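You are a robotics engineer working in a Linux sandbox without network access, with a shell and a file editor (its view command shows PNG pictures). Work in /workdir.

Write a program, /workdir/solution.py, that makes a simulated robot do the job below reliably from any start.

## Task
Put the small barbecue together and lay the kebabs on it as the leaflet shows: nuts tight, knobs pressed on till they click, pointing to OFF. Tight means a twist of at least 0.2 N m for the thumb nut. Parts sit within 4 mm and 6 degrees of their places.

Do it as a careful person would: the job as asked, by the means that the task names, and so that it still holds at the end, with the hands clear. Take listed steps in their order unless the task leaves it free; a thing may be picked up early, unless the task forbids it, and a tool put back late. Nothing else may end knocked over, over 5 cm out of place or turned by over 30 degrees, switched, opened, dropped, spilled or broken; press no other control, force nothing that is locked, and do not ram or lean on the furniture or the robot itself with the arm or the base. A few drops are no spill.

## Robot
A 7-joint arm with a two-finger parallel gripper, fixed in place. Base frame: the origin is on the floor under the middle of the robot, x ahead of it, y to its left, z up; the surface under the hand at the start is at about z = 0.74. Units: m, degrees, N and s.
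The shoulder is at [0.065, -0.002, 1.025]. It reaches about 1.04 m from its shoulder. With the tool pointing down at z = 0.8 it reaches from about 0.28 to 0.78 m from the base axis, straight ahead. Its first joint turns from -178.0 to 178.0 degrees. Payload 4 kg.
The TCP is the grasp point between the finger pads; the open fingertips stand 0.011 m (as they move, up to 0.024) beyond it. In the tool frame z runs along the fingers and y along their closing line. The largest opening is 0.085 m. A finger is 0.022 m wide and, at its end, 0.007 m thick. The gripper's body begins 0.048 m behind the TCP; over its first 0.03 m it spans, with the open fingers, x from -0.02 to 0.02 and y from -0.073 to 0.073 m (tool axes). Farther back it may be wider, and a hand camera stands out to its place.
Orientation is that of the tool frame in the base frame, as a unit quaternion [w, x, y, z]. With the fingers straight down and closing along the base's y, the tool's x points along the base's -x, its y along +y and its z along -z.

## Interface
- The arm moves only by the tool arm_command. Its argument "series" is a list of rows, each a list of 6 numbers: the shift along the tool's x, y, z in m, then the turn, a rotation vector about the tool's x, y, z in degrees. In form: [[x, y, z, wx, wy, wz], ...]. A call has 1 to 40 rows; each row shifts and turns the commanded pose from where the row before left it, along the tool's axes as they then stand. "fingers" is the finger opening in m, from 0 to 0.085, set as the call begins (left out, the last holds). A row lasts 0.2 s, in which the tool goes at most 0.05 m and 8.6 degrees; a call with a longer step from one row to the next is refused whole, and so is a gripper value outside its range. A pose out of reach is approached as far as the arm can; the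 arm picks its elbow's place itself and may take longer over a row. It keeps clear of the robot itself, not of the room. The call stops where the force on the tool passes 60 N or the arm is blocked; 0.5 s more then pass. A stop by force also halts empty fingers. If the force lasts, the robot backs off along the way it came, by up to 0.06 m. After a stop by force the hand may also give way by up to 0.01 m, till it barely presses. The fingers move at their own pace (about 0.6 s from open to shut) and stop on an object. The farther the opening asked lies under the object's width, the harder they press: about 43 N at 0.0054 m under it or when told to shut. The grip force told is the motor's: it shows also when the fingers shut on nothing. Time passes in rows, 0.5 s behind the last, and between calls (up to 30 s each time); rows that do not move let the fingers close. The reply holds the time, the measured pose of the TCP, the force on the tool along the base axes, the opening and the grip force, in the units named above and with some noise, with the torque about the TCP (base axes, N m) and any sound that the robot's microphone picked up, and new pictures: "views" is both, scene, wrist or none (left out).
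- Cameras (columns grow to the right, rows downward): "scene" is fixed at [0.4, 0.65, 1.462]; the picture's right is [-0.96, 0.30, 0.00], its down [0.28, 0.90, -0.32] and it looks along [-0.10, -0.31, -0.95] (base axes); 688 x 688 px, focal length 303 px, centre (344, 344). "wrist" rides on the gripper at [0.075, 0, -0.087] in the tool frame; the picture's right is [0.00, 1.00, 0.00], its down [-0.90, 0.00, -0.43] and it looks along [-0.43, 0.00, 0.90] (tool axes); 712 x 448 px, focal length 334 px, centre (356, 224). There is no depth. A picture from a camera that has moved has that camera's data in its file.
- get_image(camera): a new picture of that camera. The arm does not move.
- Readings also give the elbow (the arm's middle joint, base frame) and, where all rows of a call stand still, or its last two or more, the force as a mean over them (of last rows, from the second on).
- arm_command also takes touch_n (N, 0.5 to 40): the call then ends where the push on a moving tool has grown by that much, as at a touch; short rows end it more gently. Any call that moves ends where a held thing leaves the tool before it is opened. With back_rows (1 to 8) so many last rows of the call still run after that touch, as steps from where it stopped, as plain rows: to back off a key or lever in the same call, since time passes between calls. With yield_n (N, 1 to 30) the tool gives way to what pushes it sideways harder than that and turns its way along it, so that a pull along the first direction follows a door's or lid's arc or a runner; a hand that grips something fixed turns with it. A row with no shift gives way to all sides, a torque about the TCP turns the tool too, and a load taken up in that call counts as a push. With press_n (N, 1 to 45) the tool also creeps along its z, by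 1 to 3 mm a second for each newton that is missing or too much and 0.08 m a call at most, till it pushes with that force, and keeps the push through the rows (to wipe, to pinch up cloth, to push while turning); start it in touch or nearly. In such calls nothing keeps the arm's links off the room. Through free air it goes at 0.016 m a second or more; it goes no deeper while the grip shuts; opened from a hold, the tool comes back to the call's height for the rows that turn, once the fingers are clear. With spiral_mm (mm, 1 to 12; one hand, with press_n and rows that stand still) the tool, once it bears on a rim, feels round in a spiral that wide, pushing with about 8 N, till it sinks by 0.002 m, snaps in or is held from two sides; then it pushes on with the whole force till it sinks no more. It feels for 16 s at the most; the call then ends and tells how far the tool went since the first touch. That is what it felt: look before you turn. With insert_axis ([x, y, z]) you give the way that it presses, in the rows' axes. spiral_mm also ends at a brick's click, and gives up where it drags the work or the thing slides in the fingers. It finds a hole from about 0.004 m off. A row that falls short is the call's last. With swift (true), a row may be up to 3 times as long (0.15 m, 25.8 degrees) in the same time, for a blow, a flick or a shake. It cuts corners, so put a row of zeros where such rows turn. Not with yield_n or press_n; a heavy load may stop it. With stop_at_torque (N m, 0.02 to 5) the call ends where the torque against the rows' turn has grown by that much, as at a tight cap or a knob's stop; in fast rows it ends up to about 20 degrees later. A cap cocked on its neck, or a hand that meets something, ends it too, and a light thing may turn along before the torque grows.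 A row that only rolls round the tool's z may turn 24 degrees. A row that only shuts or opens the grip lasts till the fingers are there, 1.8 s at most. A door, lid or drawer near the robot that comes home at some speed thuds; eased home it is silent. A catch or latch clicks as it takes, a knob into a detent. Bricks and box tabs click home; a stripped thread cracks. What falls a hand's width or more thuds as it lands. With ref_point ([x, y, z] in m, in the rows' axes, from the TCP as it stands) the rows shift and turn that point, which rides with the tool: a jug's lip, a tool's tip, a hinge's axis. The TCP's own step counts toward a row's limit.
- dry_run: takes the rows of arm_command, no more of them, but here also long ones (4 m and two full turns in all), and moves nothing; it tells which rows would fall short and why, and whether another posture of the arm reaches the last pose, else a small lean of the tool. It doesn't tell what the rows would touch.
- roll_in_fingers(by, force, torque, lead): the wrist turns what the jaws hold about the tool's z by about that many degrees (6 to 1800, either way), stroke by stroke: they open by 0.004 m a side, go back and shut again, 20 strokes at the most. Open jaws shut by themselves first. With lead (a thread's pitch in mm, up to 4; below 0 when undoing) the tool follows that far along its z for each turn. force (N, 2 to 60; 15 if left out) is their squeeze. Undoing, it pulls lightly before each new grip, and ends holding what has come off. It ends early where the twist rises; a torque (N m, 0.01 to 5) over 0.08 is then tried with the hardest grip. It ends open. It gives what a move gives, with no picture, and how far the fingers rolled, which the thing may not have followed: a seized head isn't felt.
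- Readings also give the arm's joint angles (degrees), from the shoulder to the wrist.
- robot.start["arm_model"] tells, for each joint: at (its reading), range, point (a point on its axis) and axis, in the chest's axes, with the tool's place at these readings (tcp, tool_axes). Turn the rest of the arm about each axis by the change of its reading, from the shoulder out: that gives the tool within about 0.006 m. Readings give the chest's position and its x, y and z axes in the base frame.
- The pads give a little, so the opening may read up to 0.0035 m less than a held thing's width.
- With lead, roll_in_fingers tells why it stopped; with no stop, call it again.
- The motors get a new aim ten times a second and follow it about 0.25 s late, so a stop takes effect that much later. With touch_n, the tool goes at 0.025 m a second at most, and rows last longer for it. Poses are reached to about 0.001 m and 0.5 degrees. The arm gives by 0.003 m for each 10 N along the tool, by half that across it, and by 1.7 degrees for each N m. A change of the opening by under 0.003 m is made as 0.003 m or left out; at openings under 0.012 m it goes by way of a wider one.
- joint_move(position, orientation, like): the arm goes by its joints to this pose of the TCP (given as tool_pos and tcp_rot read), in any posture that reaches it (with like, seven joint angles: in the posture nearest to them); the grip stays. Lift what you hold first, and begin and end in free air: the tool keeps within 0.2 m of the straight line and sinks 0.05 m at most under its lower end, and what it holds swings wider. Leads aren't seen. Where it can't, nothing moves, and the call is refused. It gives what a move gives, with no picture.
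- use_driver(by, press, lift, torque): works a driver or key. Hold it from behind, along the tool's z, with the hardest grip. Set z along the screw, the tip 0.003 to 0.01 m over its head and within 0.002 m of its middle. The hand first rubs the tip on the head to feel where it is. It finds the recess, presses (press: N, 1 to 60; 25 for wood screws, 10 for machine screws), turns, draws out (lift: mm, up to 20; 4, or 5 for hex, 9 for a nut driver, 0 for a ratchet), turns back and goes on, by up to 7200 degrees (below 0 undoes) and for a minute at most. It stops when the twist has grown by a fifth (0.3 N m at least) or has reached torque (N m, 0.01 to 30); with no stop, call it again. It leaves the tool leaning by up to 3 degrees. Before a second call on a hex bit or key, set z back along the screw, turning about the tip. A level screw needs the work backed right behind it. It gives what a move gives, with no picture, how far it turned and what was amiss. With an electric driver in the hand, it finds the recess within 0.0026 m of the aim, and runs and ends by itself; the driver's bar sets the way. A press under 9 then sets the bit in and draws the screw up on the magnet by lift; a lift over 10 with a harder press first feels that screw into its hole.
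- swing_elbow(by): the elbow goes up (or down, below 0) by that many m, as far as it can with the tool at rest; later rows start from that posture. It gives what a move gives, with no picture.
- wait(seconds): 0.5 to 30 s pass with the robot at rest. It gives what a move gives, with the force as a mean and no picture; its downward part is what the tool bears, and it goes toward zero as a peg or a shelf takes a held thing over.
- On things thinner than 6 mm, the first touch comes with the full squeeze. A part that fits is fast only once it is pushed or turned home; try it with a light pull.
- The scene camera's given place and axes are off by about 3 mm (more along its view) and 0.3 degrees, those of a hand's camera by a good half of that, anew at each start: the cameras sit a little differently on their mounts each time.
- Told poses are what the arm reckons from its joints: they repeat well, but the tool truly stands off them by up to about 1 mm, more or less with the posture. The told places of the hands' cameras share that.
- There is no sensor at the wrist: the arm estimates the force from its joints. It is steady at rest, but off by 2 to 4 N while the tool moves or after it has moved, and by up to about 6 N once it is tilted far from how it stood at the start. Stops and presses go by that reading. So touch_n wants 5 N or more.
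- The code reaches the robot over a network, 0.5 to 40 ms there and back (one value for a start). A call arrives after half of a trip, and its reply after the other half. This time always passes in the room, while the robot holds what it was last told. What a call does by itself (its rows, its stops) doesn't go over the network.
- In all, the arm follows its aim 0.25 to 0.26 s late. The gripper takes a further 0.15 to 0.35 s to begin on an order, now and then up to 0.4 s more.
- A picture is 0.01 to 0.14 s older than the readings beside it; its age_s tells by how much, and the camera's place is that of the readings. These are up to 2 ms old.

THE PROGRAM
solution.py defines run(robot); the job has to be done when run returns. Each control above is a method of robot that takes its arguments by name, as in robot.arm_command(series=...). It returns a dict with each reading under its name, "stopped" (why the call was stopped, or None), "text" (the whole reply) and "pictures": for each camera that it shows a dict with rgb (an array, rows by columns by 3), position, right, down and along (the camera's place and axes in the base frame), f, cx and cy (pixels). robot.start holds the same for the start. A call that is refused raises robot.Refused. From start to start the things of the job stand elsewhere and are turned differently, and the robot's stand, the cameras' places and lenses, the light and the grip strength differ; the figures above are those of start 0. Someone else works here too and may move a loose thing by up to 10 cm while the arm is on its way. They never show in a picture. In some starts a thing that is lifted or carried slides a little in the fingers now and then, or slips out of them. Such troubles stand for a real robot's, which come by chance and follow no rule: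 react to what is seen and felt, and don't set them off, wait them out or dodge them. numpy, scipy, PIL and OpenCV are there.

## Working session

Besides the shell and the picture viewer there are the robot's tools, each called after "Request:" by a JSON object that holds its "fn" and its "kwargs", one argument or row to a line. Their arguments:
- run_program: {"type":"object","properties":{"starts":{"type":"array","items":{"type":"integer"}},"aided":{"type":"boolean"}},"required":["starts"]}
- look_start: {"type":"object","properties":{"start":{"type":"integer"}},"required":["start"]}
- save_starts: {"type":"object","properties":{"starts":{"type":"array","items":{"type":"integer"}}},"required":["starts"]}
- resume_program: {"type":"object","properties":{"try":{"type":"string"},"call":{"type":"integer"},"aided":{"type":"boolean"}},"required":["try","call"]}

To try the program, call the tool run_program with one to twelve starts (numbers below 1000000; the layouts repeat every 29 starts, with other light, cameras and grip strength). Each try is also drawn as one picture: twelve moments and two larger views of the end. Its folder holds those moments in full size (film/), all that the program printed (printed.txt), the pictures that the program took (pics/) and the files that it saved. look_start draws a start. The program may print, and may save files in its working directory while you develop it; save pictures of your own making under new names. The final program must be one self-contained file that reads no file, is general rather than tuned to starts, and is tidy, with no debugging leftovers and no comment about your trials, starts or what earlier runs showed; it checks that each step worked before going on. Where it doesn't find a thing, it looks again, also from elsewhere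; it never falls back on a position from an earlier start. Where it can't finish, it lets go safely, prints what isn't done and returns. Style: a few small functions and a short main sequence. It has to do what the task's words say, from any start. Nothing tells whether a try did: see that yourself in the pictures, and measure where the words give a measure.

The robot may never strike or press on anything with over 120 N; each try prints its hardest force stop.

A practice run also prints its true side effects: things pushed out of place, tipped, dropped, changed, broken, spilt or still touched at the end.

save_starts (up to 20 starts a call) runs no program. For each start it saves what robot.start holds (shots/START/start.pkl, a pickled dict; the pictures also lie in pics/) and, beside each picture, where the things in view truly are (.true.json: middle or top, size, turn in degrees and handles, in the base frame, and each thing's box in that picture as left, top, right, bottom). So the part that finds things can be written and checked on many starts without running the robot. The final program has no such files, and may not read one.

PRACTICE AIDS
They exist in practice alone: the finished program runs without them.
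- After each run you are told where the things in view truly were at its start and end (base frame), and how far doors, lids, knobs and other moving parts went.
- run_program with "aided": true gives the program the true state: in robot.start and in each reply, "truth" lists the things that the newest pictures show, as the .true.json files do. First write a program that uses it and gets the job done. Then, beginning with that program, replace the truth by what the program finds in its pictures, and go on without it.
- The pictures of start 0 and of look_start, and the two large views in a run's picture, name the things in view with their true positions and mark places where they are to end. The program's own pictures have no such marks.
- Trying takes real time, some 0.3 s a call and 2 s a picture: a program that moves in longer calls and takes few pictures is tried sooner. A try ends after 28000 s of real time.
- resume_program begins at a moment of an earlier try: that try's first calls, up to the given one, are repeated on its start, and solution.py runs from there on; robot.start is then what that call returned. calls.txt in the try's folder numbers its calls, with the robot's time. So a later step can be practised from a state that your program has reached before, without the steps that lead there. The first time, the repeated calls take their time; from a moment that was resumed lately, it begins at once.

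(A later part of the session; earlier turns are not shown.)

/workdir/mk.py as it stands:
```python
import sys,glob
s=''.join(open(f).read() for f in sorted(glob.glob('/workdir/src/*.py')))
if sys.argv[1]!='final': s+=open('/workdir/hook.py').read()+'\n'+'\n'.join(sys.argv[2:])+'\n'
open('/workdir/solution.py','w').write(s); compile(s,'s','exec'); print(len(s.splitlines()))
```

```bash
cd /workdir && cat src/d_plan.py; cat lg.py tt.py t29.py ed.py; ls runs | tail -30
```

```text
# ---------------------------------------------------------------- reaching and keeping clear

SHOULDER = np.array([0.06, 0.0, 1.025])
UPPER_ARM, FOREARM, WRIST_BACK, NEAREST, FARTHEST = 0.4208, 0.3143, 0.3095, 0.255, 0.725
MOST_BEND = 110                         # of the wrist
CLEAR_OF_MAST = 74                      # the elbow's azimuth that keeps it off the robot's camera mast
LEAST_ROOM, STEEPEST = 0.002, 50        # for the hand: to other things, and in its lean over the table
FACE_DOWN = frame(rx=180)


def azimuth(point):
    return np.degrees(np.arctan2(point[1] - SHOULDER[1], point[0] - SHOULDER[0]))


def from_polar(angle, radius, height, side_lean, lean, twist):
    """A tool pose told about the first joint; the twist is close to the last joint's angle."""
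    return (frame(*SHOULDER[:2], rz=angle) @ frame(radius, 0, height, side_lean, lean)
            @ frame(rz=twist) @ FACE_DOWN)


def to_polar(pose):
    angle = azimuth(pose[:3, 3])
    local = inverse(frame(*SHOULDER[:2], rz=angle)) @ pose @ FACE_DOWN
    swing = np.cross(UP, local[:3, 2])
    swing *= slant(local) / (np.linalg.norm(swing) + 1e-12)
    return np.array([angle, local[0, 3], local[2, 3], *swing[:2], heading(frame(0, 0, 0, *-swing) @ local)])


def wrist_offset(pose):
    return pose[..., :3, 3] - WRIST_BACK * pose[..., :3, 2] - SHOULDER


def wrist_bend(pose):
    """How far the hand is bent down from the line of the forearm, with the elbow on top."""
    wrist = wrist_offset(pose)
    length, outward = np.linalg.norm(wrist), wrist[:2] / np.hypot(*wrist[:2])
    forearm = np.arcsin(wrist[2] / length) - np.arccos(min(1, (length ** 2 + FOREARM ** 2 - UPPER_ARM ** 2)
                                                           / (2 * length * FOREARM)))
    return np.degrees(forearm - np.arctan2(pose[2, 2], pose[:2, 2] @ outward))


def in_reach(pose):
    return (NEAREST <= np.linalg.norm(wrist_offset(pose)) <= FARTHEST and wrist_bend(pose) < MOST_BEND
            and abs(to_polar(pose)[5]) < 160)


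def into_reach(pose):
    """The pose, drawn toward the robot or away from it and unbent as far as the arm asks."""
    wrist = wrist_offset(pose)
    radius = np.hypot(*wrist[:2])
    limits = np.sqrt(np.maximum(np.square([NEAREST, FARTHEST]) - wrist[2] ** 2, 0.15 ** 2))
    pose = shifted(pose, (*wrist[:2] * (np.clip(radius, *limits) / radius - 1), 0))
    unbend = max(0, wrist_bend(pose) - MOST_BEND) * np.cross(wrist, UP) / radius
    return pose @ frame(0, 0, -WRIST_BACK, *unbend @ pose[:3, :3]) @ frame(z=WRIST_BACK)


def distances(points, things, enough):
    """How far each point stays from the things' boxes, counted up to what is enough."""
    least = np.full(len(points), enough)
    low, high = points.min(axis=0) - enough, points.max(axis=0) + enough
    for thing in things:
        corners = carry(thing.pose, thing.shape.corners)
        if (corners.min(axis=0) > high).any() or (corners.max(axis=0) < low).any():
            continue
        local, boxes = carry(inverse(thing.pose), points), np.array(thing.shape.boxes)
        near = ((local > thing.shape.corners[0] - enough) & (local < thing.shape.corners[-1] + enough)).all(axis=1)
        for some in np.array_split(np.flatnonzero(near), 1 + near.sum() // 2000):
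            outside = np.maximum(np.maximum(boxes[:, 0] - local[some, None], local[some, None] - boxes[:, 1]), 0)
            least[some] = np.minimum(least[some], np.linalg.norm(outside, axis=2).min(axis=1))
    return least


def clearance(points, things, enough=0.03):
    return distances(points, things, enough).min()


def between(a, b, step, turn):
    """The tool's poses from one set of polar numbers to another."""
    change = abs(b - a)
    length = np.hypot(np.radians(change[0]) * max(a[1], b[1]), np.hypot(*change[1:3]))
    count = 1 + int(max(length / step, (abs(b - a)[[0, 5]].sum() + np.hypot(*change[3:5])) / turn))
    return [into_reach(from_polar(*a + (b - a) * k / count)) for k in range(1, count + 1)]


def route(start, goal, body, things, floor):
    """The lowest free way for the body (points in the tool's frame), in two parts: up and round, then in.

    Turning the hand swings the elbow, so it is turned well away from the mast.
    """
    def free(poses, margin):
        return all(clearance(points, things, margin) >= margin and points[:, 2].min() > TABLE_Z + margin
                   for points in (carry(pose, body) for pose in poses))

    lowest = max(floor, min(start[2], goal[2]))
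    for rise, radius in sorted(product(np.arange(0, 0.4, 0.02), (1, 0.55, 0.45, 0.35)),
                               key=lambda way: way[0] + 0.1 * (1 - way[1])):
        corners = np.array([start, start, start, goal, goal, goal])
        corners[1:5, 2] = np.maximum(corners[1:5, 2], lowest + rise)
        corners[2:4, 1] = np.minimum(corners[2:4, 1], radius)
        if abs(goal - start).max() > 25:
            corners[2:4, 0] = np.minimum(corners[2:4, 0], CLEAR_OF_MAST)
        legs = [between(a, b, 0.03, 6) if abs(a - b).max() > 1e-6 else []
                for a, b in zip(corners, corners[1:])]
        if free(sum(legs[1:4], []), 0.022) and free(legs[0][1:] + legs[4][:-1], 0.002):
            return sum(legs[:3], []), sum(legs[3:], [])
    raise Setback("no free way for the hand")


def viewpoint(target, turn, lean, distance, mount):
    """The tool pose, with this heading and lean, whose camera looks at the target."""
    pose = frame(*target, rz=turn) @ frame(ry=-lean) @ FACE_DOWN
    return into_reach(pose @ frame(*-carry(mount, (0, 0, distance))))


@dataclass
class Hold:
    """How a kind of part is taken."""
    width: float                        # the least that the opening reads with the part in the jaws
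    opening: float                      # to come down round it
    tip_height: float                   # of the fingertips over the part's underside
    along: tuple                        # where to take it along the tool's x, the best place first
    roll: int                           # how far the closing line may slope
    turns: tuple = (0, 180)
    base: np.ndarray = field(default_factory=frame)     # the middle of the faces gripped, with z along them


ALL_ROUND = tuple(range(0, 360, 10))
ANYWHERE = (0, -0.02, 0.02, -0.045, 0.045)
HOLDS = {
    BURNER: Hold(0.018, 0.03, 0.002, (*ANYWHERE, -0.072, 0.072), 16),
    COVER: Hold(0.05, 0.06, 0.003, (*ANYWHERE, -0.06, 0.06, -0.074, 0.074), 8),
    RAIL: Hold(0.004, 0.022, 0.0075, (0, -0.05, 0.05, -0.09, 0.09), 32),
    NUT: Hold(0.026, 0.034, 0.003, (0, -0.005, 0.005), 16, ALL_ROUND),
    KNOB: Hold(0.032, 0.041, 0.003, (0, -0.005, 0.005), 16, ALL_ROUND),
    LAMB: Hold(0.017, 0.031, 0.003, (-0.088,), 8, (180, 0)),
    CHICKEN: Hold(0.017, 0.031, 0.003, (-0.088,), 8, (180, 0)),
    STANDING_BURNER: Hold(0.018, 0.034, 0.08, (-0.007,), 0),
    STANDING_COVER: Hold(0.05, 0.064, 0.08, (-0.002,), 0),
    OVERTURNED_COVER: Hold(0.05, 0.058, 0.0005, (*ANYWHERE, -0.06, 0.06), 0,
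                           base=OVERTURNED_COVER.rest @ frame(z=0.0141, rx=180)),
    TOPPLED[RAIL][0]: Hold(0.004, 0.016, 0.009, (0, -0.05, 0.05), 0,
                           base=TOPPLED[RAIL][0].rest @ frame(z=0.002, rx=90)),
}
HOLDS.update({shape: HOLDS[BURNER] for shape in ROLLED_BURNERS})
for _part in (NUT, KNOB):
    _side, _over = TOPPLED[_part]
    HOLDS[_over] = replace(HOLDS[_part], tip_height=0.002, along=(0,))
    HOLDS[_side] = replace(HOLDS[_part], tip_height=0.002, width=_part.corners[-1, 2], turns=tuple(range(0, 360, 45)))


@dataclass
class Grasp:
    cost: float
    approach: np.ndarray                # the tool's pose in the part's frame as the jaws close
    closed: np.ndarray                  # and once they have closed: a rail tilts to suit them


@cache
def grasps(shape):
    """The ways to grip a part, the best first."""
    hold, found = HOLDS[shape], []
    tip, round_part, rising = fingertip(hold.width), hold.turns == ALL_ROUND, hold.base[:3, 2]
    tips = grid(span(0.009), span(hold.opening / 2 + 0.007), tip)
    body = np.vstack([box_points(box) for box in hand(hold.opening).boxes[8:]])
    for x, turn, lean, roll in product(hold.along, hold.turns, range(-54, 55, 6), range(-hold.roll, hold.roll + 1, 8)):
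        place = hold.base @ (frame(rz=turn) @ frame(x) if round_part else frame(x, rz=turn))
        leaning = frame(z=0.007) @ frame(ry=lean) @ FACE_DOWN @ frame(z=0.011 - tip)
        rolled = place @ frame(rx=roll) @ leaning
        height = hold.tip_height * (1 - round_part * abs(roll) / 20)
        lift = (height - carry(rolled, tips)[:, 2].min()) * rising / rising[2]
        cost = abs(x - hold.along[0]) / (0.002 if round_part else 0.025) + abs(lean) / 12 + (lean / 30) ** 2
        grasp = Grasp(cost + abs(roll) / 2 + (0 if round_part else turn % 90 / 6), shifted(rolled, lift),
                      shifted(place @ leaning if shape is RAIL else rolled, lift))
        if round_part or clearance(carry(grasp.approach, body), [Thing(shape, frame())]) > 0.004:
            found.append(grasp)
    return sorted(found, key=lambda grasp: grasp.cost)


def tipped(shape, grasp):
    """The grasp of a toppled part in the frame of its next attitude, if the hand can lay it down so."""
    grasp = shape.then.rest @ inverse(shape.rest) @ grasp
    if shape.then is RAIL:
        return grasp if abs(grasp[0, 2]) < 0.15 else None
    if HOLDS[shape].turns == ALL_ROUND:
        grasp = about_axis(shape.then, grasp)
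    free = carry(grasp, hand(HOLDS[shape].opening).hull)[:, 2].min() > -0.003
    return grasp if free and lean_of(grasp) < STEEPEST + 1 else None


def lean_of(tool):
    return np.degrees(np.arccos(np.clip(-tool[2, 2], -1, 1)))


def about_axis(shape, grasp):
    """The grasp of a round part on its side, rolled about the part's axis until the hand is on top."""
    axis = frame(z=shape.rest[2, 3])
    return axis @ frame(rx=np.degrees(np.arctan2(-grasp[1, 2], -grasp[2, 2]))) @ inverse(axis) @ grasp


def lying(shape, grasp, gap):
    """The pose over a level spot in which a part held so is let go: level, unless the hand would lean too far."""
    axis = np.cross(UP, grasp[:3, 2])
    tilt = frame(0, 0, 0, *axis / (np.linalg.norm(axis) + 1e-9) * max(0, lean_of(grasp) - 54))
    points = carry(tilt, np.vstack([shape.hull, carry(grasp, hand(gap).hull)]))
    return shifted(tilt, -points[:, 2].min() * UP)


def likenesses(shape, pose):
    """The poses in which a shape looks as it does in this one."""
    return [pose @ frame(rz=turn) for turn in range(0, 360, max(shape.period, 30))]


def promising(tools, gap, things):
    """A quick first test of many tool poses: whether the wrist is in reach and the hand's corners are free."""
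    reach = np.linalg.norm(wrist_offset(tools), axis=1)
    free = (reach > NEAREST) & (reach < FARTHEST)
    for box in hand(gap).boxes:
        if free.any():
            corners = carry(tools[free], grid(*box.T)).reshape(-1, 3)
            fine = (distances(corners, things, LEAST_ROOM) >= LEAST_ROOM) & (corners[:, 2] > TABLE_Z - 0.001)
            free[free] = fine.reshape(-1, 8).all(axis=1)
    return free


def effort(tool, lift, gap, things):
    """How awkward it is to come down to a tool pose from the lift above it; inf if it can't be."""
    if not (in_reach(tool) and in_reach(shifted(tool, lift * UP))):
        return np.inf
    points = carry(tool, hand(gap).hull)
    room = clearance(points, things, 0.012)
    if room < LEAST_ROOM or points[:, 2].min() < TABLE_Z - 0.001:
        return np.inf
    return 0.012 / (room - 0.001) - 1 + (to_polar(tool)[5] / 120) ** 2 + 3 * ramp(wrist_bend(tool), 25, 0)


import sys,re
run=sys.argv[1]; a,b=float(sys.argv[2]),float(sys.argv[3]); keep=sys.argv[4] if len(sys.argv)>4 else '.'
for l in open(f'/workdir/runs/{run}/log.txt'):
    try: t=float(l.split()[0])
    except: continue
    if a<=t<=b and re.search(keep,l):
        l=re.sub(r' j\[.*?\]','',l) if 'J' not in keep else l
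        l=re.sub(r'stops so far: \d+ ?','',l).replace('the commanded pose is now the measured one','')
        print(re.sub(r' +',' ',l.replace(', ',',').strip())[:230])
# condensed log with the truth of the part concerned: tt.py RUN t0 t1 partname [regex]
import sys,re,pickle
run,a,b,name=sys.argv[1],float(sys.argv[2]),float(sys.argv[3]),sys.argv[4]; keep=sys.argv[5] if len(sys.argv)>5 else 'found|laid|SETBACK in (pick|line_up|set_down|confirm|insert)|heard|stopped|TOPPLED|loose'
T=pickle.load(open(f'/workdir/runs/{run}/state.pkl','rb'))['truth']; last=0; old=set()
for l in open(f'/workdir/runs/{run}/log.txt'):
    t=float(l.split()[0]); m=re.search(r'#(\d+)',l)
    if m:
        for n in range(last+1,int(m[1])):
            for x in T.get(n,[]):
                k=(tuple(x['centre']),x.get('tilt'))
                if name in x['name'] and k not in old:
                    old.add(k)
                    if a<=t<=b: print('   T',n,*x['centre'],'yaw',x['yaw'],'tilt',x.get('tilt'),'foot',x['foot_top_z'][0])
        last=int(m[1])
    if a<=t<=b and re.search(keep,l):
        l=re.sub(r' j\[.*?\]','',l); l=re.sub(r'stops so far: \d+ ?|; the commanded.*|the force on the tool ','',l)
        print(re.sub(r' +',' ',l.replace(', ',',').replace('.0,',',').replace('.0]',']').strip())[:190])
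from dev import *
run=sys.argv[1]; S=state(run)
sheet([picture_of(run,S,int(n))['rgb'] for n in sys.argv[3:]],'a',int(sys.argv[2]),1,sys.argv[3:])
def sub(f,a,b):
    f='/workdir/'+(f if f.endswith('hook.py') else 'src/'+f)
    s=open(f).read(); assert s.count(a)==1,(f,a,s.count(a)); open(f,'w').write(s.replace(a,b))
def cut(f,a,b,new):
    f='/workdir/src/'+f; s=open(f).read(); assert s.count(a)==1,(f,a,s.count(a)); i=s.index(a); j=s.index(b,i+1) if b else len(s); open(f,'w').write(s[:i]+new+s[j:])
020_start130
020_start131
020_start132
020_start133
021_start134
021_start135
021_start136
021_start137
021_start138
021_start142
022_start145
022_start146
022_start147
022_start148
022_start149
022_start150
022_start151
022_start152
022_start153
022_start154
022_start155
022_start156
023_start157
023_start158
023_start159
023_start160
023_start161
023_start162
023_start163
023_start164
```

```bash
cd /workdir && cp -r src src_024 && python3 mk.py dev '_state["limit"]=6000'
```

```text
1909
```

Request:
{"fn": "run_program", "kwargs": {
  "starts": [168,169,170,172,173,186,187,188,189,190,191,176]
}}

```text
start 168: the program ran to its end; ended at 1480 s after 519 calls; force stops 0; side effects: none; picture: runs/024_start168/film.png
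truly, at the start (base frame, m): burner tube middle [0.448, 0.242, 0.75], turned -122.0 degrees; flame cover middle [0.659, 0.276, 0.754], turned -87.0 degrees; burner tube middle [0.638, 0.513, 0.75], turned 102.0 degrees; flame cover middle [0.708, 0.178, 0.754], turned -102.0 degrees; skewer rail middle [0.548, 0.404, 0.755], turned -1.0 degrees; skewer rail middle [0.685, 0.359, 0.755], turned 177.0 degrees; lamb kebab middle [0.607, -0.495, 0.756], turned -71.0 degrees; lamb kebab middle [0.573, -0.396, 0.756], turned -71.0 degrees; chicken kebab middle [0.624, -0.544, 0.756], turned -71.0 degrees; chicken kebab middle [0.59, -0.446, 0.756], turned -71.0 degrees; gas knob middle [0.407, -0.091, 0.75], turned -75.0 degrees; gas knob middle [0.474, -0.242, 0.75], turned 101.0 degrees; thumb nut middle [0.383, -0.036, 0.748], turned -50.0 degrees; thumb nut middle [0.411, 0.047, 0.748], turned -177.0 degrees; thumb nut middle [0.411, -0.188, 0.748], turned 66.0 degrees; thumb nut middle [0.618, -0.267, 0.748], turned -110.0 degrees
truly, at the end (base frame, m): flame cover middle [0.603, 0.02, 0.804], turned -91.0 degrees; flame cover middle [0.602, -0.104, 0.804], turned -90.0 degrees; skewer rail middle [0.695, -0.043, 0.84], turned -91.0 degrees; skewer rail middle [0.509, -0.041, 0.84], turned 89.0 degrees; lamb kebab middle [0.568, 0.034, 0.844], turned -90.0 degrees; lamb kebab middle [0.568, -0.016, 0.844], turned -91.0 degrees; chicken kebab middle [0.568, -0.117, 0.844], turned -91.0 degrees; chicken kebab middle [0.568, -0.066, 0.844], turned -90.0 degrees; gas knob middle [0.463, -0.102, 0.793], turned -90.0 degrees; gas knob middle [0.465, 0.022, 0.793], turned -91.0 degrees; thumb nut middle [0.511, 0.097, 0.837], turned 16.0 degrees; thumb nut middle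 [0.508, -0.179, 0.837], turned 108.0 degrees; thumb nut middle [0.694, -0.181, 0.837], turned -9.0 degrees; thumb nut middle [0.697, 0.095, 0.837], turned -20.0 degrees
skewer rail, back: it is no longer where it was
sim 1479.5 real 2105 cpu 55 MB 265

start 169: the program ran to its end; ended at 1441 s after 482 calls; force stops 0; side effects: none; picture: runs/024_start169/film.png
truly, at the start (base frame, m): burner tube middle [0.297, 0.425, 0.75], turned 69.0 degrees; flame cover middle [0.394, 0.552, 0.754], turned -55.0 degrees; burner tube middle [0.279, 0.266, 0.75], turned -133.0 degrees; flame cover middle [0.5, 0.539, 0.754], turned -52.0 degrees; skewer rail middle [0.21, 0.653, 0.755], turned 16.0 degrees; skewer rail middle [0.336, 0.591, 0.755], turned 39.0 degrees; lamb kebab middle [0.814, -0.058, 0.756], turned -53.0 degrees; lamb kebab middle [0.752, 0.026, 0.756], turned -53.0 degrees; chicken kebab middle [0.845, -0.1, 0.756], turned -53.0 degrees; chicken kebab middle [0.783, -0.016, 0.756], turned -53.0 degrees; gas knob middle [0.368, 0.167, 0.75], turned -98.0 degrees; gas knob middle [0.564, -0.007, 0.75], turned -41.0 degrees; thumb nut middle [0.483, 0.453, 0.748], turned 78.0 degrees; thumb nut middle [0.2, 0.371, 0.748], turned 112.0 degrees; thumb nut middle [0.694, 0.102, 0.748], turned 48.0 degrees; thumb nut middle [0.475, 0.006, 0.748], turned -11.0 degrees
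truly, at the end (base frame, m): flame cover middle [0.5, 0.31, 0.804], turned -53.0 degrees; flame cover middle [0.574, 0.211, 0.804], turned -53.0 degrees; skewer rail middle [0.463, 0.205, 0.84], turned -54.0 degrees; skewer rail middle [0.612, 0.316, 0.84], turned -53.0 degrees; lamb kebab middle [0.466, 0.301, 0.844], turned -54.0 degrees; lamb kebab middle [0.494, 0.26, 0.844], turned -53.0 degrees; chicken kebab middle [0.555, 0.18, 0.844], turned -53.0 degrees; chicken kebab middle [0.524, 0.22, 0.844], turned -53.0 degrees; gas knob middle [0.463, 0.128, 0.793], turned -56.0 degrees; gas knob middle [0.389, 0.228, 0.793], turned -53.0 degrees; thumb nut middle [0.544, 0.094, 0.837], turned -48.0 degrees; thumb nut middle [0.694, 0.205, 0.837], turned 44.0 degrees; thumb nut middle [0.38, 0.316, 0.837], turned 140.0 degrees; thumb nut middle [0.529, 0.427, 0.837], turned 51.0 degrees; leaflet middle [0.77, 0.37, 0.873], turned -55.0 degrees
sim 1441.0 real 2116 cpu 51 MB 265

start 170: the program ran to its end; ended at 1597 s after 577 calls; force stops 0; side effects: none; picture: runs/024_start170/film.png
truly, at the start (base frame, m): burner tube middle [0.119, 0.533, 0.75], turned 153.0 degrees; flame cover middle [0.223, 0.697, 0.754], turned -50.0 degrees; burner tube middle [-0.013, 0.808, 0.75], turned 123.0 degrees; flame cover middle [0.309, 0.646, 0.754], turned -53.0 degrees; skewer rail middle [0.08, 0.74, 0.755], turned 38.0 degrees; skewer rail middle [0.138, 0.71, 0.755], turned 35.0 degrees; lamb kebab middle [0.703, 0.08, 0.756], turned -60.0 degrees; lamb kebab middle [0.651, 0.17, 0.756], turned -60.0 degrees; chicken kebab middle [0.729, 0.035, 0.756], turned -60.0 degrees; chicken kebab middle [0.677, 0.125, 0.756], turned -60.0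 degrees; gas knob middle [0.233, 0.291, 0.75], turned -47.0 degrees; gas knob middle [0.559, 0.446, 0.75], turned 36.0 degrees; thumb nut middle [0.178, 0.358, 0.748], turned -140.0 degrees; thumb nut middle [0.128, 0.402, 0.748], turned -152.0 degrees; thumb nut middle [0.615, 0.409, 0.748], turned 115.0 degrees; thumb nut middle [0.603, 0.262, 0.748], turned 13.0 degrees
truly, at the end (base frame, m): flame cover middle [0.358, 0.461, 0.804], turned -50.0 degrees; flame cover middle [0.437, 0.365, 0.804], turned -50.0 degrees; skewer rail middle [0.325, 0.352, 0.84], turned 130.0 degrees; skewer rail middle [0.468, 0.472, 0.84], turned 130.0 degrees; lamb kebab middle [0.322, 0.447, 0.844], turned -50.0 degrees; lamb kebab middle [0.355, 0.41, 0.844], turned -50.0 degrees; chicken kebab middle [0.419, 0.333, 0.844], turned -50.0 degrees; chicken kebab middle [0.387, 0.37, 0.844], turned -50.0 degrees; gas knob middle [0.251, 0.371, 0.793], turned -50.0 degrees; gas knob middle [0.331, 0.276, 0.793], turned -50.0 degrees; thumb nut middle [0.415, 0.247, 0.837], turned 156.0 degrees; thumb nut middle [0.237, 0.458, 0.837], turned -175.0 degrees; thumb nut middle [0.557, 0.366, 0.837], turned 76.0 degrees; thumb nut middle [0.379, 0.578, 0.837], turned 53.0 degrees
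burner tube, left: it slipped out of the jaws
thumb nut, front left: it slipped out of the jaws
thumb nut, front left: it is no longer where it was
sim 1596.6 real 2228 cpu 62 MB 264

start 172: the program ran to its end; ended at 1581 s after 577 calls; force stops 0; side effects: none; picture: runs/024_start172/film.png
truly, at the start (base frame, m): burner tube middle [0.454, 0.253, 0.75], turned -81.0 degrees; flame cover middle [0.711, 0.398, 0.754], turned -84.0 degrees; burner tube middle [0.47, 0.346, 0.75], turned -74.0 degrees; flame cover middle [0.67, 0.274, 0.754], turned 86.0 degrees; skewer rail middle [0.488, 0.515, 0.755], turned 12.0 degrees; skewer rail middle [0.593, 0.458, 0.755], turned 7.0 degrees; lamb kebab middle [0.621, -0.418, 0.756], turned -71.0 degrees; lamb kebab middle [0.587, -0.32, 0.756], turned -71.0 degrees; chicken kebab middle [0.638, -0.467, 0.756], turned -71.0 degrees; chicken kebab middle [0.604, -0.369, 0.756], turned -71.0 degrees; gas knob middle [0.417, -0.059, 0.75], turned -10.0 degrees; gas knob middle [0.447, -0.144, 0.75], turned -123.0 degrees; thumb nut middle [0.373, 0.1, 0.748], turned 13.0 degrees; thumb nut middle [0.439, 0.193, 0.748], turned -45.0 degrees; thumb nut middle [0.74, -0.138, 0.748], turned -50.0 degrees; thumb nut middle [0.785, -0.082, 0.748], turned 59.0 degrees
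truly, at the end (base frame, m): flame cover middle [0.604, 0.105, 0.804], turned -82.0 degrees; flame cover middle [0.62, -0.019, 0.804], turned 98.0 degrees; skewer rail middle [0.521, 0.032, 0.84], turned -83.0 degrees; skewer rail middle [0.705, 0.056, 0.84], turned -82.0 degrees; lamb kebab middle [0.569, 0.114, 0.844], turned -82.0 degrees; lamb kebab middle [0.576, 0.064, 0.844], turned -83.0 degrees; chicken kebab middle [0.589, -0.035, 0.844], turned -83.0 degrees; chicken kebab middle [0.582, 0.014, 0.844], turned -83.0 degrees; gas knob middle [0.484, -0.036, 0.793], turned -81.0 degrees; gas knob middle [0.468, 0.087, 0.793], turned -83.0 degrees; thumb nut middle [0.502, 0.168, 0.837], turned 23.0 degrees; thumb nut middle [0.687, 0.193, 0.837], turned -8.0 degrees; thumb nut middle [0.723, -0.081, 0.837], turned -22.0 degrees; thumb nut middle [0.539, -0.105, 0.837], turned -55.0 degrees
burner tube, left: the fingers met something on their way down
flame cover, left: stopped in row 7: the held thing left the tool; the commanded pose is now the measured one
thumb nut, front right: stopped in row 5: the held thing left the tool; the commanded pose is now the measured one
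sim 1580.9 real 2216 cpu 66 MB 267

start 173: the program ran to its end; ended at 1453 s after 495 calls; force stops 0; side effects: none; picture: runs/024_start173/film.png
truly, at the start (base frame, m): burner tube middle [0.166, 0.497, 0.75], turned -46.0 degrees; flame cover middle [0.309, 0.655, 0.754], turned -41.0 degrees; burner tube middle [0.215, 0.443, 0.75], turned -42.0 degrees; flame cover middle [0.389, 0.605, 0.754], turned -59.0 degrees; skewer rail middle [0.104, 0.74, 0.755], turned 73.0 degrees; skewer rail middle [0.178, 0.606, 0.755], turned 46.0 degrees; lamb kebab middle [0.81, 0.082, 0.756], turned -49.0 degrees; lamb kebab middle [0.741, 0.16, 0.756], turned -49.0 degrees; chicken kebab middle [0.844, 0.043, 0.756], turned -49.0 degrees; chicken kebab middle [0.775, 0.121, 0.756], turned -49.0 degrees; gas knob middle [0.572, 0.029, 0.75], turned -134.0 degrees; gas knob middle [0.31, 0.271, 0.75], turned 154.0 degrees; thumb nut middle [0.238, 0.338, 0.748], turned 180.0 degrees; thumb nut middle [0.285, 0.531, 0.748], turned -149.0 degrees; thumb nut middle [0.669, 0.247, 0.748], turned -35.0 degrees; thumb nut middle [0.366, 0.191, 0.748], turned 56.0 degrees
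truly, at the end (base frame, m): flame cover middle [0.439, 0.415, 0.804], turned -45.0 degrees; flame cover middle [0.526, 0.328, 0.804], turned -44.0 degrees; skewer rail middle [0.417, 0.305, 0.84], turned -44.0 degrees; skewer rail middle [0.547, 0.437, 0.84], turned -45.0 degrees; lamb kebab middle [0.405, 0.4, 0.844], turned -44.0 degrees; lamb kebab middle [0.442, 0.366, 0.844], turned -45.0 degrees; chicken kebab middle [0.512, 0.295, 0.844], turned -44.0 degrees; chicken kebab middle [0.476, 0.329, 0.844], turned -44.0 degrees; gas knob middle [0.341, 0.317, 0.793], turned -45.0 degrees; gas knob middle [0.429, 0.23, 0.793], turned -44.0 degrees; thumb nut middle [0.318, 0.402, 0.837], turned -107.0 degrees; thumb nut middle [0.646, 0.341, 0.837], turned -3.0 degrees; thumb nut middle [0.515, 0.208, 0.837], turned 30.0 degrees
sim 1452.8 real 2210 cpu 58 MB 263

start 186: the program ran to its end; ended at 1469 s after 490 calls; force stops 0; side effects: none; picture: runs/024_start186/film.png
truly, at the start (base frame, m): burner tube middle [0.628, 0.078, 0.75], turned -127.0 degrees; flame cover middle [0.791, -0.038, 0.754], turned -132.0 degrees; burner tube middle [0.632, 0.007, 0.75], turned -129.0 degrees; flame cover middle [0.852, -0.18, 0.754], turned 51.0 degrees; skewer rail middle [0.831, 0.186, 0.755], turned -69.0 degrees; skewer rail middle [0.738, 0.09, 0.755], turned -38.0 degrees; lamb kebab middle [0.254, -0.554, 0.756], turned -127.0 degrees; lamb kebab middle [0.317, -0.472, 0.756], turned -127.0 degrees; chicken kebab middle [0.222, -0.596, 0.756], turned -127.0 degrees; chicken kebab middle [0.285, -0.513, 0.756], turned -127.0 degrees; gas knob middle [0.259, -0.306, 0.75], turned 87.0 degrees; gas knob middle [0.448, -0.463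, 0.75], turned -159.0 degrees; thumb nut middle [0.525, -0.055, 0.748], turned 140.0 degrees; thumb nut middle [0.647, -0.094, 0.748], turned -20.0 degrees; thumb nut middle [0.542, -0.479, 0.748], turned 130.0 degrees; thumb nut middle [0.723, -0.301, 0.748], turned -29.0 degrees
truly, at the end (base frame, m): flame cover middle [0.591, -0.208, 0.804], turned -128.0 degrees; flame cover middle [0.514, -0.303, 0.804], turned 52.0 degrees; skewer rail middle [0.478, -0.198, 0.84], turned 52.0 degrees; skewer rail middle [0.624, -0.313, 0.84], turned 52.0 degrees; lamb kebab middle [0.571, -0.174, 0.844], turned -128.0 degrees; lamb kebab middle [0.541, -0.215, 0.844], turned -128.0 degrees; chicken kebab middle [0.479, -0.292, 0.844], turned -128.0 degrees; chicken kebab middle [0.508, -0.253, 0.844], turned -128.0 degrees; gas knob middle [0.482, -0.121, 0.793], turned -128.0 degrees; gas knob middle [0.405, -0.218, 0.793], turned -127.0 degrees; thumb nut middle [0.393, -0.306, 0.837], turned 1.0 degrees; thumb nut middle [0.564, -0.089, 0.837], turned -63.0 degrees; thumb nut middle [0.71, -0.204, 0.837], turned -150.0 degrees; thumb nut middle [0.54, -0.421, 0.837], turned -77.0 degrees
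sim 1469.4 real 2143 cpu 54 MB 264

start 187: the program ran to its end; ended at 1565 s after 558 calls; force stops 0; side effects: none; picture: runs/024_start187/film.png
truly, at the start (base frame, m): burner tube middle [0.392, 0.239, 0.75], turned -97.0 degrees; flame cover middle [0.71, -0.036, 0.754], turned -173.0 degrees; burner tube middle [0.378, 0.14, 0.75], turned -49.0 degrees; flame cover middle [0.613, 0.153, 0.754], turned -100.0 degrees; skewer rail middle [0.581, 0.43, 0.755], turned -168.0 degrees; skewer rail middle [0.646, 0.301, 0.755], turned 13.0 degrees; lamb kebab middle [0.492, -0.531, 0.756], turned -101.0 degrees; lamb kebab middle [0.511, -0.429, 0.756], turned -101.0 degrees; chicken kebab middle [0.483, -0.583, 0.756], turned -101.0 degrees; chicken kebab middle [0.502, -0.48, 0.756], turned -101.0 degrees; gas knob middle [0.734, -0.28, 0.75], turned 157.0 degrees; gas knob middle [0.603, -0.316, 0.75], turned -140.0 degrees; thumb nut middle [0.311, -0.108, 0.748], turned -55.0 degrees; thumb nut middle [0.425, 0.328, 0.748], turned -136.0 degrees; thumb nut middle [0.355, -0.238, 0.748], turned 108.0 degrees
truly, at the end (base frame, m): flame cover middle [0.523, -0.015, 0.804], turned -88.0 degrees; flame cover middle [0.526, -0.139, 0.804], turned -89.0 degrees; skewer rail middle [0.431, -0.078, 0.84], turned 91.0 degrees; skewer rail middle [0.617, -0.075, 0.84], turned -89.0 degrees; lamb kebab middle [0.487, -0.003, 0.844], turned -89.0 degrees; lamb kebab middle [0.488, -0.053, 0.844], turned -89.0 degrees; chicken kebab middle [0.492, -0.153, 0.844], turned -89.0 degrees; chicken kebab middle [0.49, -0.103, 0.844], turned -88.0 degrees; gas knob middle [0.387, -0.143, 0.793], turned -90.0 degrees; gas knob middle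 [0.384, -0.019, 0.793], turned -89.0 degrees; thumb nut middle [0.434, -0.217, 0.837], turned -95.0 degrees; thumb nut middle [0.613, 0.063, 0.837], turned -136.0 degrees; thumb nut middle [0.427, 0.058, 0.837], turned 135.0 degrees; thumb nut middle [0.62, -0.213, 0.837], turned -179.0 degrees
burner tube, left: stopped in row 5: the held thing left the tool; the commanded pose is now the measured one
thumb nut, front right: it is no longer where it was
sim 1565.4 real 2281 cpu 55 MB 267

start 188: the program ran to its end; ended at 1133 s after 371 calls; force stops 0; side effects: none; picture: runs/024_start188/film.png
truly, at the start (base frame, m): burner tube middle [0.226, 0.385, 0.75], turned -48.0 degrees; flame cover middle [0.391, 0.459, 0.754], turned -73.0 degrees; burner tube middle [0.271, 0.299, 0.75], turned -91.0 degrees; flame cover middle [0.502, 0.407, 0.754], turned -71.0 degrees; skewer rail middle [0.277, 0.628, 0.755], turned 39.0 degrees; skewer rail middle [0.254, 0.484, 0.755], turned -147.0 degrees; lamb kebab middle [0.79, -0.203, 0.756], turned -50.0 degrees; lamb kebab middle [0.724, -0.123, 0.756], turned -50.0 degrees; chicken kebab middle [0.824, -0.242, 0.756], turned -50.0 degrees; chicken kebab middle [0.757, -0.163, 0.756], turned -50.0 degrees; gas knob middle [0.442, -0.157, 0.75], turned -76.0 degrees; gas knob middle [0.551, -0.107, 0.75], turned 124.0 degrees; thumb nut middle [0.365, 0.348, 0.748], turned 63.0 degrees; thumb nut middle [0.303, 0.081, 0.748], turned -124.0 degrees; thumb nut middle [0.723, 0.158, 0.748], turned -69.0 degrees
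truly, at the end (base frame, m): flame cover middle [0.475, 0.203, 0.804], turned -60.0 degrees; flame cover middle [0.537, 0.096, 0.804], turned -59.0 degrees; skewer rail middle [0.585, 0.196, 0.84], turned -60.0 degrees; skewer rail middle [0.426, 0.102, 0.84], turned 120.0 degrees; lamb kebab middle [0.79, -0.203, 0.756], turned -50.0 degrees; lamb kebab middle [0.724, -0.123, 0.756], turned -50.0 degrees; chicken kebab middle [0.824, -0.242, 0.756], turned -50.0 degrees; chicken kebab middle [0.757, -0.163, 0.756], turned -50.0 degrees; gas knob middle [0.442, -0.157, 0.75], turned -76.0 degrees; gas knob middle [0.551, -0.107, 0.75], turned 124.0 degrees; thumb nut middle [0.515, 0.315, 0.837], turned 65.0 degrees; thumb nut middle [0.355, 0.221, 0.837], turned -97.0 degrees; thumb nut middle [0.468, -0.033, 0.748], turned 139.0 degrees; thumb nut middle [0.655, 0.078, 0.837], turned -86.0 degrees; kebab tray middle [0.774, -0.183, 0.746], turned -50.0 degrees
thumb nut, front right: the jaws did not get it
Stopped: no thumb nut is found that the hand can take. Not done: front right thumb nut, left gas knob, right gas knob, outer left lamb kebab, inner left lamb kebab, inner right chicken kebab, outer right chicken kebab
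sim 1132.9 real 1665 cpu 63 MB 295

start 189: the program ran to its end; ended at 1545 s after 558 calls; force stops 0; side effects: none; picture: runs/024_start189/film.png
truly, at the start (base frame, m): burner tube middle [0.046, 0.493, 0.75], turned -44.0 degrees; flame cover middle [0.231, 0.634, 0.754], turned -50.0 degrees; burner tube middle [0.114, 0.446, 0.75], turned -70.0 degrees; flame cover middle [0.277, 0.548, 0.754], turned 134.0 degrees; skewer rail middle [-0.014, 0.742, 0.755], turned 86.0 degrees; skewer rail middle [0.13, 0.652, 0.755], turned 38.0 degrees; lamb kebab middle [0.703, 0.098, 0.756], turned -43.0 degrees; lamb kebab middle [0.627, 0.169, 0.756], turned -43.0 degrees; chicken kebab middle [0.741, 0.063, 0.756], turned -43.0 degrees; chicken kebab middle [0.665, 0.134, 0.756], turned -43.0 degrees; gas knob middle [0.376, 0.091, 0.75], turned 127.0 degrees; gas knob middle [0.45, 0.123, 0.75], turned -130.0 degrees; thumb nut middle [0.12, 0.343, 0.748], turned 101.0 degrees; thumb nut middle [0.18, 0.262, 0.748], turned -85.0 degrees; thumb nut middle [0.438, 0.04, 0.748], turned 33.0 degrees; thumb nut middle [0.873, 0.049, 0.748], turned 117.0 degrees
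truly, at the end (base frame, m): flame cover middle [0.347, 0.401, 0.804], turned -47.0 degrees; flame cover middle [0.432, 0.311, 0.804], turned 133.0 degrees; skewer rail middle [0.322, 0.292, 0.84], turned 133.0 degrees; skewer rail middle [0.458, 0.419, 0.84], turned 133.0 degrees; lamb kebab middle [0.313, 0.387, 0.844], turned -47.0 degrees; lamb kebab middle [0.348, 0.351, 0.844], turned -47.0 degrees; chicken kebab middle [0.416, 0.277, 0.844], turned -47.0 degrees; chicken kebab middle [0.382, 0.314, 0.844], turned -47.0 degrees; gas knob middle [0.331, 0.216, 0.793], turned -48.0 degrees; gas knob middle [0.247, 0.307, 0.793], turned -47.0 degrees; thumb nut middle [0.552, 0.319, 0.837], turned 12.0 degrees; thumb nut middle [0.227, 0.393, 0.837], turned -72.0 degrees; thumb nut middle [0.363, 0.52, 0.837], turned 105.0 degrees; thumb nut middle [0.416, 0.192, 0.837], turned 177.0 degrees
skewer rail, back: stopped in row 4: the held thing left the tool; the commanded pose is now the measured one
sim 1545.3 real 2260 cpu 58 MB 266

start 190: the program ran to its end; ended at 1484 s after 506 calls; force stops 0; side effects: none; picture: runs/024_start190/film.png
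truly, at the start (base frame, m): burner tube middle [0.537, 0.29, 0.75], turned -110.0 degrees; flame cover middle [0.611, 0.201, 0.754], turned -105.0 degrees; burner tube middle [0.406, 0.228, 0.75], turned -85.0 degrees; flame cover middle [0.59, 0.116, 0.754], turned -94.0 degrees; skewer rail middle [0.527, 0.364, 0.755], turned -12.0 degrees; skewer rail middle [0.523, 0.483, 0.755], turned -40.0 degrees; lamb kebab middle [0.386, -0.45, 0.756], turned -99.0 degrees; lamb kebab middle [0.403, -0.348, 0.756], turned -99.0 degrees; chicken kebab middle [0.378, -0.502, 0.756], turned -99.0 degrees; chicken kebab middle [0.395, -0.399, 0.756], turned -99.0 degrees; gas knob middle [0.255, -0.153, 0.75], turned -16.0 degrees; gas knob middle [0.276, -0.047, 0.75], turned 24.0 degrees; thumb nut middle [0.367, 0.146, 0.748], turned -72.0 degrees; thumb nut middle [0.319, 0.065, 0.748], turned 134.0 degrees; thumb nut middle [0.293, 0.016, 0.748], turned -118.0 degrees; thumb nut middle [0.661, -0.14, 0.748], turned -80.0 degrees
truly, at the end (base frame, m): flame cover middle [0.496, -0.037, 0.804], turned -103.0 degrees; flame cover middle [0.466, -0.157, 0.804], turned -103.0 degrees; skewer rail middle [0.571, -0.119, 0.84], turned 77.0 degrees; skewer rail middle [0.39, -0.075, 0.84], turned 77.0 degrees; lamb kebab middle [0.465, -0.017, 0.844], turned -104.0 degrees; lamb kebab middle [0.454, -0.066, 0.844], turned -104.0 degrees; chicken kebab middle [0.43, -0.162, 0.844], turned -104.0 degrees; chicken kebab middle [0.442, -0.113, 0.844], turned -103.0 degrees; gas knob middle [0.332, -0.125, 0.793], turned -101.0 degrees; gas knob middle [0.361, -0.005, 0.793], turned -105.0 degrees; thumb nut middle [0.539, -0.253, 0.837], turned -153.0 degrees; thumb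 nut middle [0.358, -0.21, 0.837], turned 108.0 degrees; thumb nut middle [0.422, 0.059, 0.837], turned -104.0 degrees; thumb nut middle [0.603, 0.016, 0.837], turned -95.0 degrees; kebab tray middle [0.391, -0.425, 0.746], turned -99.0 degrees
sim 1484.5 real 2154 cpu 56 MB 266

start 191: the program ran to its end; ended at 1472 s after 516 calls; force stops 0; side effects: none; picture: runs/024_start191/film.png
truly, at the start (base frame, m): burner tube middle [0.122, 0.464, 0.75], turned -39.0 degrees; flame cover middle [0.278, 0.564, 0.754], turned -42.0 degrees; burner tube middle [0.192, 0.341, 0.75], turned 40.0 degrees; flame cover middle [0.356, 0.509, 0.754], turned -46.0 degrees; skewer rail middle [0.112, 0.666, 0.755], turned 51.0 degrees; skewer rail middle [0.148, 0.567, 0.755], turned 46.0 degrees; lamb kebab middle [0.751, -0.031, 0.756], turned -45.0 degrees; lamb kebab middle [0.677, 0.042, 0.756], turned -45.0 degrees; chicken kebab middle [0.788, -0.067, 0.756], turned -45.0 degrees; chicken kebab middle [0.714, 0.005, 0.756], turned -45.0 degrees; gas knob middle [0.448, 0.069, 0.75], turned 71.0 degrees; gas knob middle [0.506, 0.008, 0.75], turned 141.0 degrees; thumb nut middle [0.229, 0.375, 0.748], turned -177.0 degrees; thumb nut middle [0.184, 0.259, 0.748], turned 5.0 degrees; thumb nut middle [0.706, 0.271, 0.748], turned 39.0 degrees; thumb nut middle [0.575, 0.418, 0.748], turned 72.0 degrees
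truly, at the end (base frame, m): flame cover middle [0.417, 0.347, 0.804], turned -47.0 degrees; flame cover middle [0.502, 0.256, 0.804], turned -47.0 degrees; skewer rail middle [0.527, 0.364, 0.84], turned -47.0 degrees; skewer rail middle [0.393, 0.238, 0.84], turned -47.0 degrees; lamb kebab middle [0.384, 0.332, 0.844], turned -47.0 degrees; lamb kebab middle [0.418, 0.296, 0.844], turned -47.0 degrees; chicken kebab middle [0.486, 0.223, 0.844], turned -47.0 degrees; chicken kebab middle [0.452, 0.259, 0.844], turned -47.0 degrees; gas knob middle [0.402, 0.161, 0.793], turned -46.0 degrees; gas knob middle [0.317, 0.252, 0.793], turned -47.0 degrees; thumb nut middle [0.622, 0.264, 0.837], turned 150.0 degrees; thumb nut middle [0.487, 0.137, 0.837], turned -48.0 degrees; thumb nut middle [0.433, 0.465, 0.837], turned 84.0 degrees; thumb nut middle [0.298, 0.338, 0.837], turned 114.0 degrees
flame cover, right: it is no longer where it was
sim 1471.9 real 2112 cpu 61 MB 264

start 176: the program ran to its end; ended at 1483 s after 512 calls; force stops 0; side effects: none; picture: runs/024_start176/film.png
truly, at the start (base frame, m): burner tube middle [0.141, 0.435, 0.75], turned -40.0 degrees; flame cover middle [0.314, 0.567, 0.754], turned -46.0 degrees; burner tube middle [0.204, 0.407, 0.75], turned -49.0 degrees; flame cover middle [0.534, 0.484, 0.754], turned -146.0 degrees; skewer rail middle [0.158, 0.616, 0.755], turned 31.0 degrees; skewer rail middle [0.197, 0.556, 0.755], turned 39.0 degrees; lamb kebab middle [0.71, -0.072, 0.756], turned -37.0 degrees; lamb kebab middle [0.627, -0.009, 0.756], turned -37.0 degrees; chicken kebab middle [0.752, -0.103, 0.756], turned -37.0 degrees; chicken kebab middle [0.669, -0.04, 0.756], turned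 -37.0 degrees; gas knob middle [0.318, 0.119, 0.75], turned 0.0 degrees; gas knob middle [0.429, 0.034, 0.75], turned 3.0 degrees; thumb nut middle [0.271, 0.187, 0.748], turned 4.0 degrees; thumb nut middle [0.22, 0.222, 0.748], turned 124.0 degrees; thumb nut middle [0.616, 0.36, 0.748], turned -49.0 degrees
truly, at the end (base frame, m): flame cover middle [0.424, 0.327, 0.804], turned -51.0 degrees; flame cover middle [0.501, 0.231, 0.804], turned 129.0 degrees; skewer rail middle [0.389, 0.22, 0.84], turned -51.0 degrees; skewer rail middle [0.534, 0.336, 0.84], turned -51.0 degrees; lamb kebab middle [0.388, 0.316, 0.844], turned -51.0 degrees; lamb kebab middle [0.42, 0.276, 0.844], turned -51.0 degrees; chicken kebab middle [0.482, 0.198, 0.844], turned -51.0 degrees; chicken kebab middle [0.451, 0.237, 0.844], turned -51.0 degrees; gas knob middle [0.394, 0.143, 0.793], turned -50.0 degrees; gas knob middle [0.316, 0.24, 0.793], turned -51.0 degrees; thumb nut middle [0.477, 0.113, 0.837], turned -60.0 degrees; thumb nut middle [0.303, 0.327, 0.837], turned 132.0 degrees; thumb nut middle [0.448, 0.444, 0.837], turned -11.0 degrees; thumb nut middle [0.621, 0.229, 0.837], turned 148.0 degrees
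skewer rail, front: it is no longer where it was
sim 1482.8 real 2116 cpu 55 MB 268
```

```bash
cd /workdir; for r in runs/024*; do echo $r $(grep -c "rose to the torque" $r/log.txt) $(grep -c snap $r/log.txt); done; grep -n "did not get" runs/024_start188/log.txt; python3 lg.py 024_start188 0 2000 'found thumb|SETBACK|^ *[0-9.]+ (do|find|recover|track|examine)|loose' | tail -30; cat t31.py; cat dev.py
```

```text
runs/024_start168 4 2
runs/024_start169 4 2
runs/024_start170 4 2
runs/024_start172 4 2
runs/024_start173 4 2
runs/024_start176 4 2
runs/024_start186 4 2
runs/024_start187 4 2
runs/024_start188 3 0
runs/024_start189 4 2
runs/024_start190 4 2
runs/024_start191 4 2
450:  953.1 SETBACK in pick the jaws did not get it
235.2 do front skewer rail
235.2 find front skewer rail
239.5 find front skewer rail
270.4 do back left thumb nut
270.4 find back left thumb nut
270.4 found thumb nut [365.3,348.0,740.0,0.0,0.0,0.0] grasp [-0.0,0.0,27.0,-0.0,-0.0,60.0] 0.0
279.8 find back left thumb nut
279.8 found thumb nut [365.3,348.0,740.0,0.0,0.0,0.0] grasp [-0.0,0.0,27.0,-0.0,-0.0,60.0] 0.0
499.6 do back right thumb nut
499.6 find back right thumb nut
499.6 found thumb nut [723.3,156.6,740.0,0.0,0.0,0.0] grasp [0.0,0.0,27.0,-0.0,0.0,0.0] 0.0
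503.5 find back right thumb nut
503.5 found thumb nut [723.8,156.9,740.0,0.0,0.0,0.0] grasp [0.0,0.0,27.0,-0.0,0.0,-10.0] 0.0
722.4 do front left thumb nut
722.4 find front left thumb nut
722.4 found thumb nut [303.4,80.1,740.0,0.0,0.0,0.0] grasp [1.2,0.7,27.8,-1.6,5.9,30.0] 0.5
726.6 find front left thumb nut
726.6 found thumb nut [304.1,80.3,740.0,0.0,0.0,0.0] grasp [-0.0,0.0,27.0,-0.0,-0.0,30.0] 0.0
934.0 do front right thumb nut
934.0 find front right thumb nut
934.0 found thumb nut [442.9,-43.2,740.0,0.0,0.0,0.0] grasp [-0.9,-9.4,31.6,20.6,2.5,-57.7] 11.7
943.4 find front right thumb nut
943.4 found thumb nut [443.1,-43.4,740.0,0.0,0.0,0.0] grasp [-0.9,-9.4,31.6,20.6,2.5,-57.7] 11.7
953.1 SETBACK in pick the jaws did not get it
953.1 recover front right thumb nut
959.3 find front right thumb nut
959.3 track_down
973.9 track_down
1100.0 track_down
1113.9 track_down
# cheapest grasp of every nut and knob in every layout, from logged first surveys
from dev import *
seen={}
for d in sorted(glob.glob('runs/0[12]*/state.pkl'),reverse=True):
    run=d.split('/')[1]; k=int(run.split('start')[1])%29
    if k in seen or int(run[:3])<14: continue
    S=state(run)
    if not S.get('first'): continue
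    seen[k]=run
for k,run in sorted(seen.items()):
    S=state(run); w=World(); w.barbecue=S['barbecue']
    w.fixed=[Thing(ALL[a],p) for a,p in S['first'][:2]]+[Thing(s.shape,w.barbecue@s.seat) for s in STEPS[:6]]
    w.loose=[Thing(ALL[a],p) for a,p in S['first'][2:] if ALL[a] not in (BURNER,COVER,RAIL)]
    f=Fitter.__new__(Fitter); f.world=w; o=[]
    for t in w.loose:
        if t.shape in (NUT,KNOB):
            c,g=f.best_grasp(t,STEPS[9 if t.shape is NUT else 10])
            if g is None or g.cost>2.4: o.append((t.shape.name[-4:],(numbers(inverse(w.barbecue)@t.pose)[:2]*1e3).round().tolist(),g and round(g.cost,1),g and 'roll %d z %.1f'%(np.degrees(np.arcsin(g.approach[2,1])),g.approach[2,3]*1e3)))
    if o: print(k,run,*o)
print(sorted(set(range(29))-set(seen)))
import glob,time,types,sys
from tl import load,sheet,crop,pickle,json
def build(upto='y'): return ''.join(open(f).read() for f in sorted(glob.glob('/workdir/src/*.py')) if f.split('/')[-1][0]<=upto)
open('/workdir/core.py','w').write(build())
from core import *
MOUNT0=frame(.07547,.00025,-.08815)@frame(ry=-25.5)@frame(rz=90)
def draw(view,items,k=1,spots=False):
    im=cv2.resize(view.rgb.astype(np.uint8),None,fx=k,fy=k,interpolation=cv2.INTER_CUBIC)
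    for sh,pose,*lab in items:
        pl=inverse(view.camera)@pose; p,a,f=edges_seen(pl,sh.edges)
        for u in view.pixels(p[f&view.look_up(p)[2]]): cv2.circle(im,tuple((((u+.5)*k-.5)*16).astype(int)),12,(255,0,255),-1,shift=4)
        if lab: cv2.putText(im,str(lab[0]),tuple((view.pixels(pl[:3,3]).clip(-999,9999)*k).astype(int)+5),0,.4,(255,255,0))
    return im
BYNAME={s.name:s for s in COUNTS}
def true_thing(t):
    s=BYNAME[t['name']]; yaw=t['yaw']+(0 if s is RAIL else 90)
    return Thing(s,frame(*t['centre'][:2],t['foot_top_z'][0],rz=yaw))
def pic(run,n,kind='wrist'):
    f=glob.glob(f'/workdir/runs/{run}/pics/{n:03d}_{kind}.png')[0]
    p=json.load(open(f[:-3]+'json')); p['rgb']=cv2.imread(f)[...,::-1].copy(); return p
def wrist_ids(run): return sorted(int(f.split('/')[-1].split('_')[0]) for f in glob.glob(f'/workdir/runs/{run}/pics/*_wrist.png'))
def state(run): return pickle.load(open(f'/workdir/runs/{run}/state.pkl','rb'))
ALL={**BYNAME,**{s.name:s for s in HOLDS},"barbecue":BARBECUE,"leaflet":LEAFLET}
def picture_of(run,S,n):
    ids=wrist_ids(run)[1:]; ns=sorted(m for m,v in S['views'].items() if v['tool'] is not None)
    return pic(run,ids[ns.index(n)])
def view_of(run,S,n):
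    v=S['views'][n]; return View(picture_of(run,S,n),v['tool'],S['mount'],v['gap'])
def fits_of(S,n,name): return [(p,q,sp,g) for m,a,p,q,sp,g in S['fits'] if m==n and a==name]
```

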